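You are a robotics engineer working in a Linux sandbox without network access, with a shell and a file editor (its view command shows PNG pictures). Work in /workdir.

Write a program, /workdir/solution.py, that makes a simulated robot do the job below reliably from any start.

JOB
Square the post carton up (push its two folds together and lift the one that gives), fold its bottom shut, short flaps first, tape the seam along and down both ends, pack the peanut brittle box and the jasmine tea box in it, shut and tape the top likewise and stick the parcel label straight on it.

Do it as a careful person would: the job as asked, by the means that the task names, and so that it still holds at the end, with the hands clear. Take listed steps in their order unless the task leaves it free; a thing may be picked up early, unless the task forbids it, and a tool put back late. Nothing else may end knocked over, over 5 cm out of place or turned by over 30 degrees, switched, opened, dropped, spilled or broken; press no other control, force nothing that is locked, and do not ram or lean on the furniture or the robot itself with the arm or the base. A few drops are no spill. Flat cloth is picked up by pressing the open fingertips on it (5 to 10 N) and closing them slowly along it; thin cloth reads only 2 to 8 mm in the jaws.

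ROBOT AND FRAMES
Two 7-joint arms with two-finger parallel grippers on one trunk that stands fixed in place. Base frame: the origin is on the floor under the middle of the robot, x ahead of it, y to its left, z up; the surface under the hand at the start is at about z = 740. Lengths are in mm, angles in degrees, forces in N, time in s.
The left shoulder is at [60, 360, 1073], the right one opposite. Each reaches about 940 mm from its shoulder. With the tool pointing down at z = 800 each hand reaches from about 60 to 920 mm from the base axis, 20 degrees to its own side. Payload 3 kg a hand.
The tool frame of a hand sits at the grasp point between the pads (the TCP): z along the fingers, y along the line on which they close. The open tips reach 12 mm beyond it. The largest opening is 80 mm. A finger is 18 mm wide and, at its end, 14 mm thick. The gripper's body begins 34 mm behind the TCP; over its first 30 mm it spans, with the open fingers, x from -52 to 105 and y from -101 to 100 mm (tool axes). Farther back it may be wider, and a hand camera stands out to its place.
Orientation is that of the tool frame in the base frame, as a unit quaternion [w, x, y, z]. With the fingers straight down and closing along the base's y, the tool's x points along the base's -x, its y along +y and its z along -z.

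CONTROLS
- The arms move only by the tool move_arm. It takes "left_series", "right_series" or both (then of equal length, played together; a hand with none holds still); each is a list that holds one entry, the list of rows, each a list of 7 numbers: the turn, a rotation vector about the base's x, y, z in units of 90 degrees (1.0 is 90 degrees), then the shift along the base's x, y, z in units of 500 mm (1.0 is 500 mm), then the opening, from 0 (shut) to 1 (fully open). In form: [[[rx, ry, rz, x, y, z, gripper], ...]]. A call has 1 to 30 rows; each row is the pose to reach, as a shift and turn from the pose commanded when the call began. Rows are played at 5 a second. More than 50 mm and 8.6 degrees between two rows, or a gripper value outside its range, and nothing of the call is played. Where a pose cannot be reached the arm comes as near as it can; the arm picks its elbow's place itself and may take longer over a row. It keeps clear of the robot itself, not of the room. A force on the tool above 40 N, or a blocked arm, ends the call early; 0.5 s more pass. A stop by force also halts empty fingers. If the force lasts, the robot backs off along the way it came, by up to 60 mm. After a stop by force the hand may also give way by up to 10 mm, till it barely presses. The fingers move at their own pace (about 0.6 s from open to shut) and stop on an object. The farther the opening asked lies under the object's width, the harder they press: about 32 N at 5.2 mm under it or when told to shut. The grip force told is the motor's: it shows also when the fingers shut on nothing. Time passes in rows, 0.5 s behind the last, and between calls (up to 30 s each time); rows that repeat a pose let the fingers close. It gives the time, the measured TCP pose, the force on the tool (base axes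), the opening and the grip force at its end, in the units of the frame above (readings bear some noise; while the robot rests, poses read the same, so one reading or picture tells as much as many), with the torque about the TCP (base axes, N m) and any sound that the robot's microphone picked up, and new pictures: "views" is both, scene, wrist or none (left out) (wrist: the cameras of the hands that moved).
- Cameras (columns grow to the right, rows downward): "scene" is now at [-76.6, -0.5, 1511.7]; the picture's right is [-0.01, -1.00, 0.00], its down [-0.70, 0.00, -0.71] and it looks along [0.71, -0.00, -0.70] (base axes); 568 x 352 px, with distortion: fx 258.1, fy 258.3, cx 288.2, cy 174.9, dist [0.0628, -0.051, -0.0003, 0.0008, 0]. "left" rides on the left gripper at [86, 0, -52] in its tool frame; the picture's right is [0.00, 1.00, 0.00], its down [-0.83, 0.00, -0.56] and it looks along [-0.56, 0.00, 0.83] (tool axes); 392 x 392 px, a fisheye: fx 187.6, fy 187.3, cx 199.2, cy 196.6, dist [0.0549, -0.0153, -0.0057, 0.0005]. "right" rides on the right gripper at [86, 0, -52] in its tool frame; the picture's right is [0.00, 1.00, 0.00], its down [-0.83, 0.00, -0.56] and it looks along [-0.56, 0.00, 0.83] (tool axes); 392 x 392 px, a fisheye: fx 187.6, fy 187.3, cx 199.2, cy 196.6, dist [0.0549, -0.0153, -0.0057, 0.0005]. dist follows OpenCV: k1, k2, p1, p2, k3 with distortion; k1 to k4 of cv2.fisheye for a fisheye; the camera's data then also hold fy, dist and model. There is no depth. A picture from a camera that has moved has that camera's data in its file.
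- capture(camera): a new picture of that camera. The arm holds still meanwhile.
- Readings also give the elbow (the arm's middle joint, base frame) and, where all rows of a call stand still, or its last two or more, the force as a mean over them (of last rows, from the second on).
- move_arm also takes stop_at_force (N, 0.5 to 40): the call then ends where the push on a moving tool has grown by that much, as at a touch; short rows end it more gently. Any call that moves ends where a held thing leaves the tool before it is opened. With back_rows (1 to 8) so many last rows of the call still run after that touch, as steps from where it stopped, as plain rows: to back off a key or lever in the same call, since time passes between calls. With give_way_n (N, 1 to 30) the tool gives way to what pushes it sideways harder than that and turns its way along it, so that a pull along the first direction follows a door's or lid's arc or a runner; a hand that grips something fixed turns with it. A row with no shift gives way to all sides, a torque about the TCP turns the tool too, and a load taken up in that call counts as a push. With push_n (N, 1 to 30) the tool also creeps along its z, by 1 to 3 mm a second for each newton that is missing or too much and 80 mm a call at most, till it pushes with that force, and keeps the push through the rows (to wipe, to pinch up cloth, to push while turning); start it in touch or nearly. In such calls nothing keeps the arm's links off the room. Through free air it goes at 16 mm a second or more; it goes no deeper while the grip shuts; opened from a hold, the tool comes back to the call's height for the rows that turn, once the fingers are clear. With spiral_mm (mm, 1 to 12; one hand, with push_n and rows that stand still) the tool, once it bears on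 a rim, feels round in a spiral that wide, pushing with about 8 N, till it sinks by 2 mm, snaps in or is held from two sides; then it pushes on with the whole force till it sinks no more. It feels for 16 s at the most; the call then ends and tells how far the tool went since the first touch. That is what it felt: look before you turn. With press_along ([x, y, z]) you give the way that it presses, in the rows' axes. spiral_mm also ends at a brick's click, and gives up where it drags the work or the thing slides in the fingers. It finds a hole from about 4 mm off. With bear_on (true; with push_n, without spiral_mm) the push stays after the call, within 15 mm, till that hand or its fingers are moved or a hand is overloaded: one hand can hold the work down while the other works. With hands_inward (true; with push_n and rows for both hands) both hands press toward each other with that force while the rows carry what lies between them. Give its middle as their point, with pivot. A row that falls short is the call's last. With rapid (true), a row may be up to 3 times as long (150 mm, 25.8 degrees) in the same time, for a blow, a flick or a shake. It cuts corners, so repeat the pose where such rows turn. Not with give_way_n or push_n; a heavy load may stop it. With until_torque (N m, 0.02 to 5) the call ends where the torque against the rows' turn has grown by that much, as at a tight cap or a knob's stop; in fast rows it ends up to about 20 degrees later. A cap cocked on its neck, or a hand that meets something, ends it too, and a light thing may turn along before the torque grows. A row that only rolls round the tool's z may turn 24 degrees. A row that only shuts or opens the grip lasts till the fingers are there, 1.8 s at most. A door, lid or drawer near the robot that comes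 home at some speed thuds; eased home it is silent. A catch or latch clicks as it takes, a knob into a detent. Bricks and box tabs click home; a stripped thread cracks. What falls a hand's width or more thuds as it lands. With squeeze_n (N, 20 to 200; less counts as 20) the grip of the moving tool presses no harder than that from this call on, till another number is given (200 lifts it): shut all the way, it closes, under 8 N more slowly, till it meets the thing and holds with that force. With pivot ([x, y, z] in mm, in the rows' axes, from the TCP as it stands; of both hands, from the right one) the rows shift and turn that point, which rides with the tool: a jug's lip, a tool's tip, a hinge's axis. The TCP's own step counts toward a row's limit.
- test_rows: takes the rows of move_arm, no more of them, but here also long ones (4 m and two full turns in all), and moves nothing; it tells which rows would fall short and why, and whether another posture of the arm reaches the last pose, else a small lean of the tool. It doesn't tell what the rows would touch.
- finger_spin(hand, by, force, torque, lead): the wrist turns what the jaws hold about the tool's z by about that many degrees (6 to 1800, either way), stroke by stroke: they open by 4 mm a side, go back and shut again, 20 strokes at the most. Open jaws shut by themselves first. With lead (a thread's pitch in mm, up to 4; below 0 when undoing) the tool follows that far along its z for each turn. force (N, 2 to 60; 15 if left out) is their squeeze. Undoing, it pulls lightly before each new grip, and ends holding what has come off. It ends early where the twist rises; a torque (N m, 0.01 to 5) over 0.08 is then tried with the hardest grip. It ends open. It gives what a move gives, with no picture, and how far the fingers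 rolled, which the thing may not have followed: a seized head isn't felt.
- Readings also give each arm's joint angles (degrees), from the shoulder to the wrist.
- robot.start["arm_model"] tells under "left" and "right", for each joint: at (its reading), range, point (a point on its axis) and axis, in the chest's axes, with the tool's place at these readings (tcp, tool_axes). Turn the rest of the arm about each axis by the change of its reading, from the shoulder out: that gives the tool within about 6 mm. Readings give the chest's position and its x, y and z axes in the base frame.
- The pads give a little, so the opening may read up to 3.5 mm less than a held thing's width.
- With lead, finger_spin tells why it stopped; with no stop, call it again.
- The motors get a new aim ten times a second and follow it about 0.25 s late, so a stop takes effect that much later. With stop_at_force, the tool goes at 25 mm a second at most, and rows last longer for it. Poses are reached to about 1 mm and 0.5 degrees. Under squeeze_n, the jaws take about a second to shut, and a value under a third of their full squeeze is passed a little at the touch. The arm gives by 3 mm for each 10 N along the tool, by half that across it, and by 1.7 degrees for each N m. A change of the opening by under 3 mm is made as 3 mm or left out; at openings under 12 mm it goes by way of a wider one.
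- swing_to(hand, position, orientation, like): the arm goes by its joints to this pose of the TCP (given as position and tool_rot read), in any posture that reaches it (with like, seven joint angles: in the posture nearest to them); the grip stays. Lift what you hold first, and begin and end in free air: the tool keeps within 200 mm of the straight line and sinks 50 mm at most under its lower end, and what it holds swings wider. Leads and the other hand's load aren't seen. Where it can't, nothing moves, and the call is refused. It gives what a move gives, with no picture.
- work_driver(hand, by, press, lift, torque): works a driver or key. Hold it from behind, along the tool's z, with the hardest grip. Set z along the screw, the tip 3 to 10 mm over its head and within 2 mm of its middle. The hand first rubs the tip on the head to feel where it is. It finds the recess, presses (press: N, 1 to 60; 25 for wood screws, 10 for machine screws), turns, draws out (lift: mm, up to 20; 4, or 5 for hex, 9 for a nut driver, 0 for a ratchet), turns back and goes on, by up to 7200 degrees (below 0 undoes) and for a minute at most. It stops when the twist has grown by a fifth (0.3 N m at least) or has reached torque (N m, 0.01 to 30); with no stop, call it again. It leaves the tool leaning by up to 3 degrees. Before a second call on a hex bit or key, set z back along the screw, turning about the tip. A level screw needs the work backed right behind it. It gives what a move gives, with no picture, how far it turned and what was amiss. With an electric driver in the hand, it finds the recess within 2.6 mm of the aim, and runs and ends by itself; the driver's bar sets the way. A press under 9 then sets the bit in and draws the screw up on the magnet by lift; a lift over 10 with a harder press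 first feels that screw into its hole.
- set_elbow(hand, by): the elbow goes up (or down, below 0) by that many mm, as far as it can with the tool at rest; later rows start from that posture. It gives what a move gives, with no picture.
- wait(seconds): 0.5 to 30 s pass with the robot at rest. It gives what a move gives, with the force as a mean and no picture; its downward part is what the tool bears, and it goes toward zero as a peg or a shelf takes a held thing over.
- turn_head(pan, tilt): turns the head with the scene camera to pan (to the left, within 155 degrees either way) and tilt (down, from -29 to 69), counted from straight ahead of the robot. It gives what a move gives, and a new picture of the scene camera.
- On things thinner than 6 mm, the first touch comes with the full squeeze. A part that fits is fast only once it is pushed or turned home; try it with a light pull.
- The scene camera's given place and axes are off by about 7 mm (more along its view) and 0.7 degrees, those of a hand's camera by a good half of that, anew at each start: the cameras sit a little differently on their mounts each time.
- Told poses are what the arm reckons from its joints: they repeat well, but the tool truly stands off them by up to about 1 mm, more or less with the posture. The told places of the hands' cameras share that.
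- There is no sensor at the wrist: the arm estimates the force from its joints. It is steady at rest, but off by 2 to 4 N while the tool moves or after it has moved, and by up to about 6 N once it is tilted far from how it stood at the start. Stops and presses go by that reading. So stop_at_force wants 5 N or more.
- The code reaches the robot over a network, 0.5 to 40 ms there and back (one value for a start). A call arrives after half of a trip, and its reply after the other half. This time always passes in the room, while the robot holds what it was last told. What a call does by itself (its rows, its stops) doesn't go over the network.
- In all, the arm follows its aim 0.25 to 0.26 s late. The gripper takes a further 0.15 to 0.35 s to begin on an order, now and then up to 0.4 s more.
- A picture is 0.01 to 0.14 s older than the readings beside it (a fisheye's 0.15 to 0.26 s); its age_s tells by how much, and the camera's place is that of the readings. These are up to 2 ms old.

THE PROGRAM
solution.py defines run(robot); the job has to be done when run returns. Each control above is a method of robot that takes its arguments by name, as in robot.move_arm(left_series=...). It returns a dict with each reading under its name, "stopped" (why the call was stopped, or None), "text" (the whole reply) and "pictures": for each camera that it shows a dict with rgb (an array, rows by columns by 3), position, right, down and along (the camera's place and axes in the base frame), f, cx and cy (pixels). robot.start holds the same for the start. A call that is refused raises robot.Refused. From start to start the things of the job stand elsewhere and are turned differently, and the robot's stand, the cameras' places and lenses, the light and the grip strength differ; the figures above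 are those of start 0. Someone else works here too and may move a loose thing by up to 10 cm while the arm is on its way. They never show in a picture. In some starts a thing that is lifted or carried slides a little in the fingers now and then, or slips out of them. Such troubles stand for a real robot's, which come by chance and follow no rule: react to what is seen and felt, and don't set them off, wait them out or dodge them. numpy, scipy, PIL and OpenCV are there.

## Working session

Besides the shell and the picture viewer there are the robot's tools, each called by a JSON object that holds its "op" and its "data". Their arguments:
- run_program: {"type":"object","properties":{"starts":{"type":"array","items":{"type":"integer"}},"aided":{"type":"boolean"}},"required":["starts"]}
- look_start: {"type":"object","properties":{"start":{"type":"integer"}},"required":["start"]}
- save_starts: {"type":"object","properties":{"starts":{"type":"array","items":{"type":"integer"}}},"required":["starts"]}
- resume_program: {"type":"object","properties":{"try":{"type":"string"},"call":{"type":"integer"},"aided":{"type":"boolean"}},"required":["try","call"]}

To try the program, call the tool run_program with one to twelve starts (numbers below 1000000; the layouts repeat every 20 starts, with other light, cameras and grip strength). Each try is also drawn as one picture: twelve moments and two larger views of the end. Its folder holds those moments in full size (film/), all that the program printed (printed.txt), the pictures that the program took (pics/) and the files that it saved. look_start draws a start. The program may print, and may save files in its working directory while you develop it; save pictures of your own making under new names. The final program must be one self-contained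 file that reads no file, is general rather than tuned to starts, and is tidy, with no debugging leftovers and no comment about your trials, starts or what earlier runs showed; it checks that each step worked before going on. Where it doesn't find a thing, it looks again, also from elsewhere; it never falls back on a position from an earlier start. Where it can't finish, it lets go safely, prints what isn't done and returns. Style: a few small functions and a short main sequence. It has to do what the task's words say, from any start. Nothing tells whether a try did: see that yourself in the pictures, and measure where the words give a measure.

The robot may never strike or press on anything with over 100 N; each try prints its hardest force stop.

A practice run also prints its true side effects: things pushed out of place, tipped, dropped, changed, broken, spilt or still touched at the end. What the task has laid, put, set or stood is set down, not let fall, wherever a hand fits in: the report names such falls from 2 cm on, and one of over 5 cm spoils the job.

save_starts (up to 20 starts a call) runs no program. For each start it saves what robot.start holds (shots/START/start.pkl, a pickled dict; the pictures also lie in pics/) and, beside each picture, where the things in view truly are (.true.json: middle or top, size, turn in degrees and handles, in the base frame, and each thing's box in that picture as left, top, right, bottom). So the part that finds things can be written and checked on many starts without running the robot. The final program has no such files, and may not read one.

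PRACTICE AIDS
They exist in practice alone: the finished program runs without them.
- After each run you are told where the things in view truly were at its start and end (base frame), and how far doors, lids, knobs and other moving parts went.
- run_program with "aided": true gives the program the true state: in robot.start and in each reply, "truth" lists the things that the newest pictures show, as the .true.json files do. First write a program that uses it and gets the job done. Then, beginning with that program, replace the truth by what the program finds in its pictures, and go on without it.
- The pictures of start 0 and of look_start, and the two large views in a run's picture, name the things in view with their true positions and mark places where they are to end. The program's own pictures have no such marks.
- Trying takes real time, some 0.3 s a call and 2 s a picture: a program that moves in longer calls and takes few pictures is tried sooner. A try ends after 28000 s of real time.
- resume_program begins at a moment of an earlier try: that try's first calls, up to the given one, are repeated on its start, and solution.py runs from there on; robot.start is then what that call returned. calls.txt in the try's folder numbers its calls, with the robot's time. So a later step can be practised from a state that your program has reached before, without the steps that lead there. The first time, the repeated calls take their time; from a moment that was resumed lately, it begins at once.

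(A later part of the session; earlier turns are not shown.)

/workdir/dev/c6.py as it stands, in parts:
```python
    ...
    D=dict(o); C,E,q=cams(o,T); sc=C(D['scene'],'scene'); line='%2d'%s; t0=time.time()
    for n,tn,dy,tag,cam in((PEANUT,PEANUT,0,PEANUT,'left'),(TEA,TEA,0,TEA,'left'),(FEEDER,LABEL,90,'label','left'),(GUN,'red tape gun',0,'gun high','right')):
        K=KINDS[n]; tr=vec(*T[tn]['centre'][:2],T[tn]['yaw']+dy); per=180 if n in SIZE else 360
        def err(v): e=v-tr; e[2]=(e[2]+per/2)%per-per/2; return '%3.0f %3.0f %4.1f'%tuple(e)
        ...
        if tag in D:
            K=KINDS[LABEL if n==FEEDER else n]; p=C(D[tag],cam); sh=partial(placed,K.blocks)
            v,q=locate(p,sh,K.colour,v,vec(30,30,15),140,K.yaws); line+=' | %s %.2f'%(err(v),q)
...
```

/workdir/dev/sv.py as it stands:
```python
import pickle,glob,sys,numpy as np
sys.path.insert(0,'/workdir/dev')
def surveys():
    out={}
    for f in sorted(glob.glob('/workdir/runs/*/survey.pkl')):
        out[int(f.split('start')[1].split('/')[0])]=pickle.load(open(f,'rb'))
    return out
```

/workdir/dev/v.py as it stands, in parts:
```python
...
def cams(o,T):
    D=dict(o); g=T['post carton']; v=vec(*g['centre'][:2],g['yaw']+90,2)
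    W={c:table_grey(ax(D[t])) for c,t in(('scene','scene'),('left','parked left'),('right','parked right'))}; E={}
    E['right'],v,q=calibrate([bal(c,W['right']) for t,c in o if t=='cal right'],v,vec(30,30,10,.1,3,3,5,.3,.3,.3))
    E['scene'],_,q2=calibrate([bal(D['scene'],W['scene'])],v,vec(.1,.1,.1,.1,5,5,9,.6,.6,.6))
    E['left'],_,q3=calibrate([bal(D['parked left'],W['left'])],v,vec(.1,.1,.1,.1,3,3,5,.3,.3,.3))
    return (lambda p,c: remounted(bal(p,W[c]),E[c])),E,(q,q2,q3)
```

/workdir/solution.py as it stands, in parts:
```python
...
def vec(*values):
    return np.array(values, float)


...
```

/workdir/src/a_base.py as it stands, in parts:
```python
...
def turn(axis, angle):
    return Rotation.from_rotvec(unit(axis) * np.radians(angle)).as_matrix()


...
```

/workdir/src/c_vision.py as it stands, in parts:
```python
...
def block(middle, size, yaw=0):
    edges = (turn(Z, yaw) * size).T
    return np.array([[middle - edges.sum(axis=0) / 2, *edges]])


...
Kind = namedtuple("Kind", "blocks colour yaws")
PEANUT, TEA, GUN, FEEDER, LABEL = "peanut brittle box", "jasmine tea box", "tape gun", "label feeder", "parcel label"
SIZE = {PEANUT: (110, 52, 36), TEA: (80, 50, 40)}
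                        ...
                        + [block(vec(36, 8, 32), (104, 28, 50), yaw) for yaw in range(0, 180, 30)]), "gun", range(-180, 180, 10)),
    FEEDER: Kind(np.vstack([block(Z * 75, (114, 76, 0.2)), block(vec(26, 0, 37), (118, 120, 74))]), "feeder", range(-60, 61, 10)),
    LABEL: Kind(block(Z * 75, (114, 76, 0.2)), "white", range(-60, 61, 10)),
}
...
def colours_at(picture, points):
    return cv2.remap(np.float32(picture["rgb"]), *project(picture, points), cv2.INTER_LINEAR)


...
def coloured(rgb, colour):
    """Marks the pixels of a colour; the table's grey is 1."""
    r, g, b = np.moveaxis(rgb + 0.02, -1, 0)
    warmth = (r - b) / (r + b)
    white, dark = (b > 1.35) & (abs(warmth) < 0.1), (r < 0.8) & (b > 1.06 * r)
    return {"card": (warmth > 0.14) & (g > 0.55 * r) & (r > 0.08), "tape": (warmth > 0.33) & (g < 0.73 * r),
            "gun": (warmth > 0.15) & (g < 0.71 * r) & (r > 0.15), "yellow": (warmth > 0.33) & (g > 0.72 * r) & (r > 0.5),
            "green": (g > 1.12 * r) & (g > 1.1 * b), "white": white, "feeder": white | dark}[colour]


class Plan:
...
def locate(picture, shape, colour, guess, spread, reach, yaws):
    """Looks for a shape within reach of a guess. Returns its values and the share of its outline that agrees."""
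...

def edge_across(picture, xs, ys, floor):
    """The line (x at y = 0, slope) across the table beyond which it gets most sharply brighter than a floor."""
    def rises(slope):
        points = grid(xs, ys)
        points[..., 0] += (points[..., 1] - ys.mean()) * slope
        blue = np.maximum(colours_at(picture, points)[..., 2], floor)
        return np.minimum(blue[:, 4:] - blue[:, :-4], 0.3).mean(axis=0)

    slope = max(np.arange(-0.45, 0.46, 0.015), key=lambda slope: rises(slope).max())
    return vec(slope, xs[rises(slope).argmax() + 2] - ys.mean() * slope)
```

View /workdir/pics/m.png

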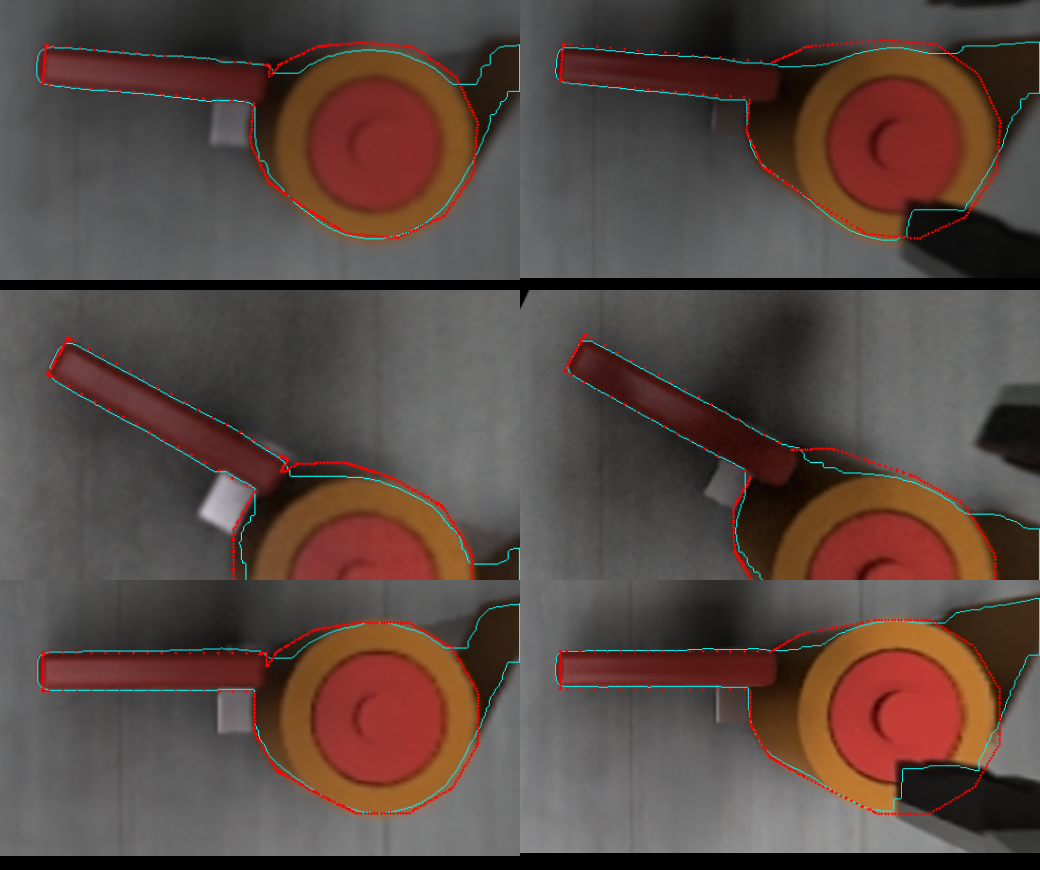

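```bash
cd /workdir; python3 - <<'E'
s=open('src/c_vision.py').read()
s=s.replace('''    FEEDER: Kind(np.vstack([block(Z * 75, (114, 76, 0.2)), block(vec(26, 0, 37), (118, 120, 74))]), "feeder", range(-60, 61, 10)),\n''','')
s=s.replace('''PEANUT, TEA, GUN, FEEDER, LABEL = "peanut brittle box", "jasmine tea box", "tape gun", "label feeder", "parcel label"''','''PEANUT, TEA, GUN, LABEL = "peanut brittle box", "jasmine tea box", "tape gun", "parcel label"''')
s=s.replace('''    white, dark = (b > 1.35) & (abs(warmth) < 0.1), (r < 0.8) & (b > 1.06 * r)\n''','').replace('''"white": white, "feeder": white | dark}''','''"white": (b > 1.3) & (abs(warmth) < 0.2)}''')
s=s.replace('''    slope = max(np.arange(-0.45, 0.46, 0.015), key=lambda slope: rises(slope).max())
    return vec(slope, xs[rises(slope).argmax() + 2] - ys.mean() * slope)''','''    slope = max(np.arange(-0.45, 0.46, 0.015), key=lambda slope: rises(slope).max())
    return vec(slope, xs[rises(slope).argmax() + 2] - ys.mean() * slope)''').replace("blue = np.maximum(colours_at(picture, points)[..., 2], floor)\n        return np.minimum(blue[:, 4:] - blue[:, :-4], 0.3).mean(axis=0)","blue = np.clip(colours_at(picture, points)[..., 2], *levels)\n        return (blue[:, 4:] - blue[:, :-4]).mean(axis=0)").replace("def edge_across(picture, xs, ys, floor):","def edge_across(picture, xs, ys, levels):").replace("The line (x at y = 0, slope) across the table beyond which it gets most sharply brighter than a floor.","The line (slope, x at y = 0) across the table on which the brightness rises most clearly between two levels.")
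open('src/c_vision.py','w').write(s)
s=open('dev/c6.py').read()
s=s.replace("(FEEDER,LABEL,90","(LABEL,LABEL,90").replace("KINDS[LABEL if n==FEEDER else n]","KINDS[n]").replace("5),0)","5),(.5,.9))").replace("5),1.1)","5),(.85,1.15))").replace("(PEANUT,PEANUT,0,PEANUT,'left'),(TEA,TEA,0,TEA,'left'),","")
open('dev/c6.py','w').write(s)
E
cat > dev/c4.py <<'E'
from v import *
S=surveys(); R={}
for s,(o,T) in S.items():
    D=dict(o); C,E,q=cams(o,T); g=T['red tape gun']; tr=vec(*g['centre'][:2],g['yaw'])
    for m in (35,10,102,32,50),(35,10,102,39,36),(34,10,102,47,20),(34,10,102,40,30):
        B=np.vstack([block(vec(-89,-17,29),(128,22,30))]+[block(vec(m[0],m[1],m[3]),(m[2],m[2]*.268,m[4]),a) for a in range(0,180,30)])
        v,q=locate(C(D['gun high'],'right'),partial(placed,B),'gun',tr,vec(30,30,15),60,[tr[2]]); e=v-tr
        e[:2]=(turn(Z,v[2])@vec(-42,-17,0)-turn(Z,tr[2])@vec(-42,-17,0))[:2]+e[:2]; R.setdefault(m,[]).append([*e,q*10])
for m,e in R.items(): print(m,np.mean(e,0),np.std(e,0))
E
python3 dev/c4.py; python3 dev/c6.py
```

```text
(35, 10, 102, 32, 50) [ 1.5  0.4 -0.3  7.9] [1.6 1.5 0.4 0.5]
(35, 10, 102, 39, 36) [ 1.3  0.5 -0.2  8. ] [1.3 1.2 0.2 0.3]
(34, 10, 102, 47, 20) [ 1.1  0.2 -0.4  8.3] [1.  0.9 0.3 0.2]
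(34, 10, 102, 40, 30) [ 2.4  0.5 -0.2  8.2] [1.  1.2 0.3 0.2]
 1 ||  -4  -2  0.8 1.00 |   4   3  0.8 0.77 ||   2  -1 -1.0 0.88 |   1   1 -0.3 0.75 || front 342 0.00 foot err 3 0 0s
 0 ||  -4   1  0.2 1.00 |   4   6 -0.2 0.75 ||   2  -1 -0.7 0.82 |   4   4  1.3 0.78 || front 441 -0.01 foot err 0 1 0s
10 ||  -1   1  0.4 1.00 |   4   2  0.2 1.00 ||   7   1 -0.6 0.85 |   4   2  0.6 0.75 || front 393 -0.01 foot err 6 1 0s
13 ||   1  -3 -0.5 1.00 |   9  -4 -1.0 0.53 ||  -4   6  3.2 0.73 |   3   3  0.5 0.76 || front 390 0.00 foot err 5 0 0s
14 ||  -2  -1  0.2 1.00 |   4   2  0.4 1.00 ||   5   2 -0.0 0.79 |   2   2  0.4 0.65 || front 390 0.00 foot err 4 0 0s
15 ||  -1  -1 -0.4 1.00 |   7  -0 -0.2 1.00 ||   3  -2 -1.2 0.84 |  -1  -2 -0.3 0.66 || front 441 0.00 foot err 6 0 0s
17 ||  -6  -0  0.9 1.00 |  -3   0  0.2 1.00 ||   6   0 -0.9 0.74 |   4   4  1.1 0.72 || front 446 -0.03 foot err 2 1 0s
 3 ||   2  -3 -0.2 1.00 |   6  -7  0.2 0.88 ||   0  -1 -0.5 0.87 |   0  -0  0.2 0.82 || front 393 0.00 foot err 4 0 0s
 6 ||  -0  -1  0.2 1.00 |   7  -1  0.3 0.85 ||  -1   4  3.6 0.73 |   5   5  0.5 0.78 || front 441 0.00 foot err 7 0 0s
 9 ||   1  -2 -1.1 1.00 |   2  -3 -0.2 1.00 ||  -0   2 -0.3 0.96 |   2   0 -0.2 0.77 || front 294 0.00 foot err 3 1 0s
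```

```bash
cd /workdir; ls; ls src dev runs | head -150; wc -l src/*.py; cat src/mk.sh
```

```text
__pycache__
dev
pics
runs
shots
solution.py
src
start0
dev:
c1.py
c2.py
c3.py
c4.py
c4b.py
c5.py
c6.py
cam.py
crop.py
dry.py
fl.py
k1.py
k2.py
k3.py
k4.py
k5.py
k6.py
k7.py
k8.py
kin.py
lay.py
lib0.py
lib1.py
mont.py
sq.py
sv.py
t1.py
t2.py
t3.py
t4.py
t5.py
t6.py
tp.py
v.py
world.py
z1.py
z2.py
z3.py

runs:
002_start4
003_start4
004_start4
005_start19
006_start19
007_start19
008_start19
009_start19
010_start19
011_start19
012_start19
013_start19
014_start19
015_start19
016_start19
017_start19
018_start19
019_start19
020_start19
021_start19
022_start19
023_start19
024_start19
025_start19
026_start19
027_start19
028_start19
029_start19
030_start19
031_start19
032_start19
033_start19
034_start19
035_start19
036_start19
037_start19
038_start19
039_start19
040_start19
041_start19
042_start39
043_start39
044_start39
045_start39
046_start39
047_start39
048_start39
049_start39
050_start39
051_start39
052_start39
053_start39
054_start39
055_start39
056_start39
057_start39
058_start39
059_start39
060_start39
061_start39
062_start39
063_start39
064_start39
065_start39
066_start39
067_start39
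068_start39
069_start1
070_start0
070_start10
070_start11
070_start13
070_start14
070_start15
070_start17
070_start3
070_start6
070_start9

src:
a_base.py
b_types.py
c_vision.py
d_steps.py
mk.sh
x_truth.py
z_dev.py
z_whole.py
  175 src/a_base.py
   32 src/b_types.py
  217 src/c_vision.py
  551 src/d_steps.py
   61 src/x_truth.py
   36 src/z_dev.py
   20 src/z_whole.py
 1092 total
cd /workdir/src; cat a_base.py b_types.py d_steps.py x_truth.py z_dev.py > ../solution.py; python3 -m py_compile ../solution.py
```

```bash
cd /workdir/src; cat a_base.py b_types.py
```

```text
"""Squares up a post carton, shuts and tapes its bottom, packs it, shuts and tapes its top, and labels it.

Lengths are in mm and angles in degrees. A pose is (position, rotation matrix, opening in mm) of a hand.
"""
from collections import namedtuple
from functools import partial
from itertools import product

import cv2
import numpy as np
from scipy.ndimage import map_coordinates
from scipy.optimize import least_squares
from scipy.spatial.transform import Rotation

HANDS = ("left", "right")
X, Y, Z = np.eye(3)
TABLE = 740.0
BOARD = 3.5                         # thickness of the card
LENGTH, WIDTH, DEPTH = 220.0, 150.0, 101.0
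FLAP = 75.0
END, SIDE = 111.5, 76.75            # from the carton's middle to the hinges of its short and long flaps
SHORT_DROP = 4.0                    # the short flaps hinge that much nearer to the middle of the walls
TIP = 12.0                          # the fingertips reach that far beyond the TCP


class Failed(Exception):
    """A step did not work."""


# ---------------------------------------------------------------- geometry

def vec(*values):
    return np.array(values, float)


def unit(v):
    return np.asarray(v, float) / np.linalg.norm(v)


def sin(angle):
    return np.sin(np.radians(angle))


def cos(angle):
    return np.cos(np.radians(angle))


def turn(axis, angle):
    return Rotation.from_rotvec(unit(axis) * np.radians(angle)).as_matrix()


def heading(yaw):
    """The level directions along and to the left of a yaw."""
    return vec(cos(yaw), sin(yaw), 0), vec(-sin(yaw), cos(yaw), 0)


def tool(z, y):
    """The tool's rotation with the fingers along z, closing along y."""
    z = unit(z)
    y = unit(y - z * np.dot(y, z))
    return np.column_stack([np.cross(y, z), y, z])


def put(spot, rotation, point, opening=None):
    """The pose that puts a spot of the hand (tool frame) at a point."""
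    return point - rotation @ vec(*spot), rotation, opening


def shifted(pose, shift):
    return (pose[0] + shift, *pose[1:])


def opened(pose, opening):
    return pose[0], pose[1], opening


# ---------------------------------------------------------------- the arms

class Arms:
    """Plays waypoints on the robot and keeps track of what was commanded."""

    def __init__(self, robot):
        self.robot, self.state = robot, robot.start
        self.pose = {}
        for hand in HANDS:
            holding = self.state[hand + "_gripper_force"] > 5
            self.pose[hand] = (*self.measured(hand), 0.0 if holding else min(80.0, self.width(hand)))

    def measured(self, hand):
        w, x, y, z = self.state[hand + "_tool_rot"]
        return vec(*self.state[hand + "_position"]), Rotation.from_quat([x, y, z, w]).as_matrix()

    def width(self, hand):
        return self.state[hand + "_grip_width"]

    def force(self, hand):
        return vec(*self.state[hand + "_wrist_force"])

    def rows(self, waypoints, step, swivel):
        """Even rows through the waypoints; the hands pass theirs together."""
        now = {hand: self.pose[hand] for hand in waypoints}
        rows = {hand: [] for hand in waypoints}
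        for k in range(max(map(len, waypoints.values()))):
            legs = {}
            for hand, poses in waypoints.items():
                p, r, opening = poses[min(k, len(poses) - 1)]
                legs[hand] = p - now[hand][0], Rotation.from_matrix(r @ now[hand][1].T).as_rotvec(), opening
            count = max(max(np.linalg.norm(d) / step, np.degrees(np.linalg.norm(v)) / swivel) for d, v, _ in legs.values())
            for hand, (d, v, opening) in legs.items():
                p, r, before = now[hand]
                for t in np.linspace(0, 1, max(1, int(np.ceil(count))) + 1)[1:]:
                    now[hand] = p + d * t, Rotation.from_rotvec(v * t).as_matrix() @ r, before if opening is None else opening
                    rows[hand].append(now[hand])
        return rows

    def move(self, step=40.0, swivel=7.5, hold=0, left=None, right=None, **options):
        """Moves through a pose or a list of poses for each hand. Returns why it ended early, or None."""
        waypoints = {hand: poses if isinstance(poses, list) else [poses]
                     for hand, poses in zip(HANDS, (left, right)) if poses is not None}
        rows = {hand: r + r[-1:] * hold for hand, r in self.rows(waypoints, step, swivel).items()}
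        for first in range(0, len(next(iter(rows.values()))), 30):
            series = {}
            for hand in rows:
                p0, r0, _ = self.pose[hand]
                part = rows[hand][first:first + 30]
                series[hand + "_series"] = [[[*map(float, Rotation.from_matrix(r @ r0.T).as_rotvec() / (np.pi / 2)),
                                              *map(float, (p - p0) / 500), float(opening / 80)] for p, r, opening in part]]
                self.pose[hand] = part[-1]
            self.state = self.robot.move_arm(views="none", **series, **options)
            reason = self.state["stopped"] or next((v for k, v in self.state.items() if "out of reach" in k), None)
            if reason or "push_n" in options:
                for hand in HANDS if reason else rows:
                    self.pose[hand] = (*self.measured(hand), self.pose[hand][2])
            if reason:
                return reason
        return None

    def go(self, **arguments):
        """A move that has to reach its end."""
        reason = self.move(**arguments)
        if reason:
            raise Failed(reason)

    def rise(self, hand, height, **arguments):
        """Straight up to that height, unless the hand is higher."""
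        if self.pose[hand][0][2] < height - 1:
            self.go(**{hand: shifted(self.pose[hand], Z * (height - self.pose[hand][0][2]))}, **arguments)

    def touch(self, hand, pose, force=6):
        """Creeps toward the pose until the hand touches. Returns how far short of the pose that was."""
        reason = self.move(step=3, stop_at_force=force, **{hand: pose})
        if not reason or "force" not in reason:
            raise Failed(reason or "the %s hand touched nothing" % hand)
        return np.linalg.norm(self.pose[hand][0] - pose[0])

    def bear_down(self, hand, force):
        self.go(hold=8, push_n=force, press_along=[0, 0, -1], bear_on=True, **{hand: self.pose[hand]})

    def grip(self, hand, opening):
        self.go(hold=2, **{hand: opened(self.pose[hand], opening)})

    def swing(self, hand, pose, like):
        """Goes to the pose by the joints, in the posture nearest to the angles given."""
        if pose[2] is not None and pose[2] != self.pose[hand][2]:
            self.grip(hand, pose[2])
        x, y, z, w = map(float, Rotation.from_matrix(pose[1]).as_quat())
        self.state = self.robot.swing_to(hand=hand, position=[*map(float, pose[0])], orientation=[w, x, y, z], like=like)
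        self.pose[hand] = (*self.measured(hand), self.pose[hand][2])
        if self.state["stopped"]:
            raise Failed(self.state["stopped"])

    def picture(self, camera):
        return self.robot.capture(camera=camera)["pictures"][camera]


class Carton(namedtuple("Carton", "middle yaw hinge skew flaps", defaults=(90.0, (0.0, 0.0, 0.0, 0.0)))):
    """The standing carton: its middle on the floor plan, the yaw of its seam, the height of its long flaps' hinges,
    the angle between its walls, and how far the left, right, near and far flap are folded in."""

    @property
    def along(self):
        return heading(self.yaw)[0]

    @property
    def across(self):
        return heading(self.yaw)[1]

    def at(self, x, y, z):
        return self.middle + self.along * x + self.across * y + Z * (self.hinge + z)


class Thing(namedtuple("Thing", "middle yaw size")):
    """An upright block on the table."""

    def outline(self):
        steps = np.linspace(-0.5, 0.5, 9)
        ring = [(a, b, 0) for t in steps for s in (-0.5, 0.5) for a, b in ((t, s), (s, t))]
        return self.middle + (np.array(ring) * self.size) @ turn(Z, self.yaw).T + Z * TABLE

    def gap(self, points):
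        """How near the points come to it, from the side or from above; below zero they are in it."""
        local = (points - self.middle) @ turn(Z, self.yaw)
        outside = np.abs(local[:, :2]) - vec(*self.size[:2]) / 2
        aside = np.linalg.norm(np.maximum(outside, 0), axis=1) + np.minimum(outside.max(axis=1), 0)
        return np.maximum(aside, local[:, 2] - TABLE - self.size[2]).min()
```

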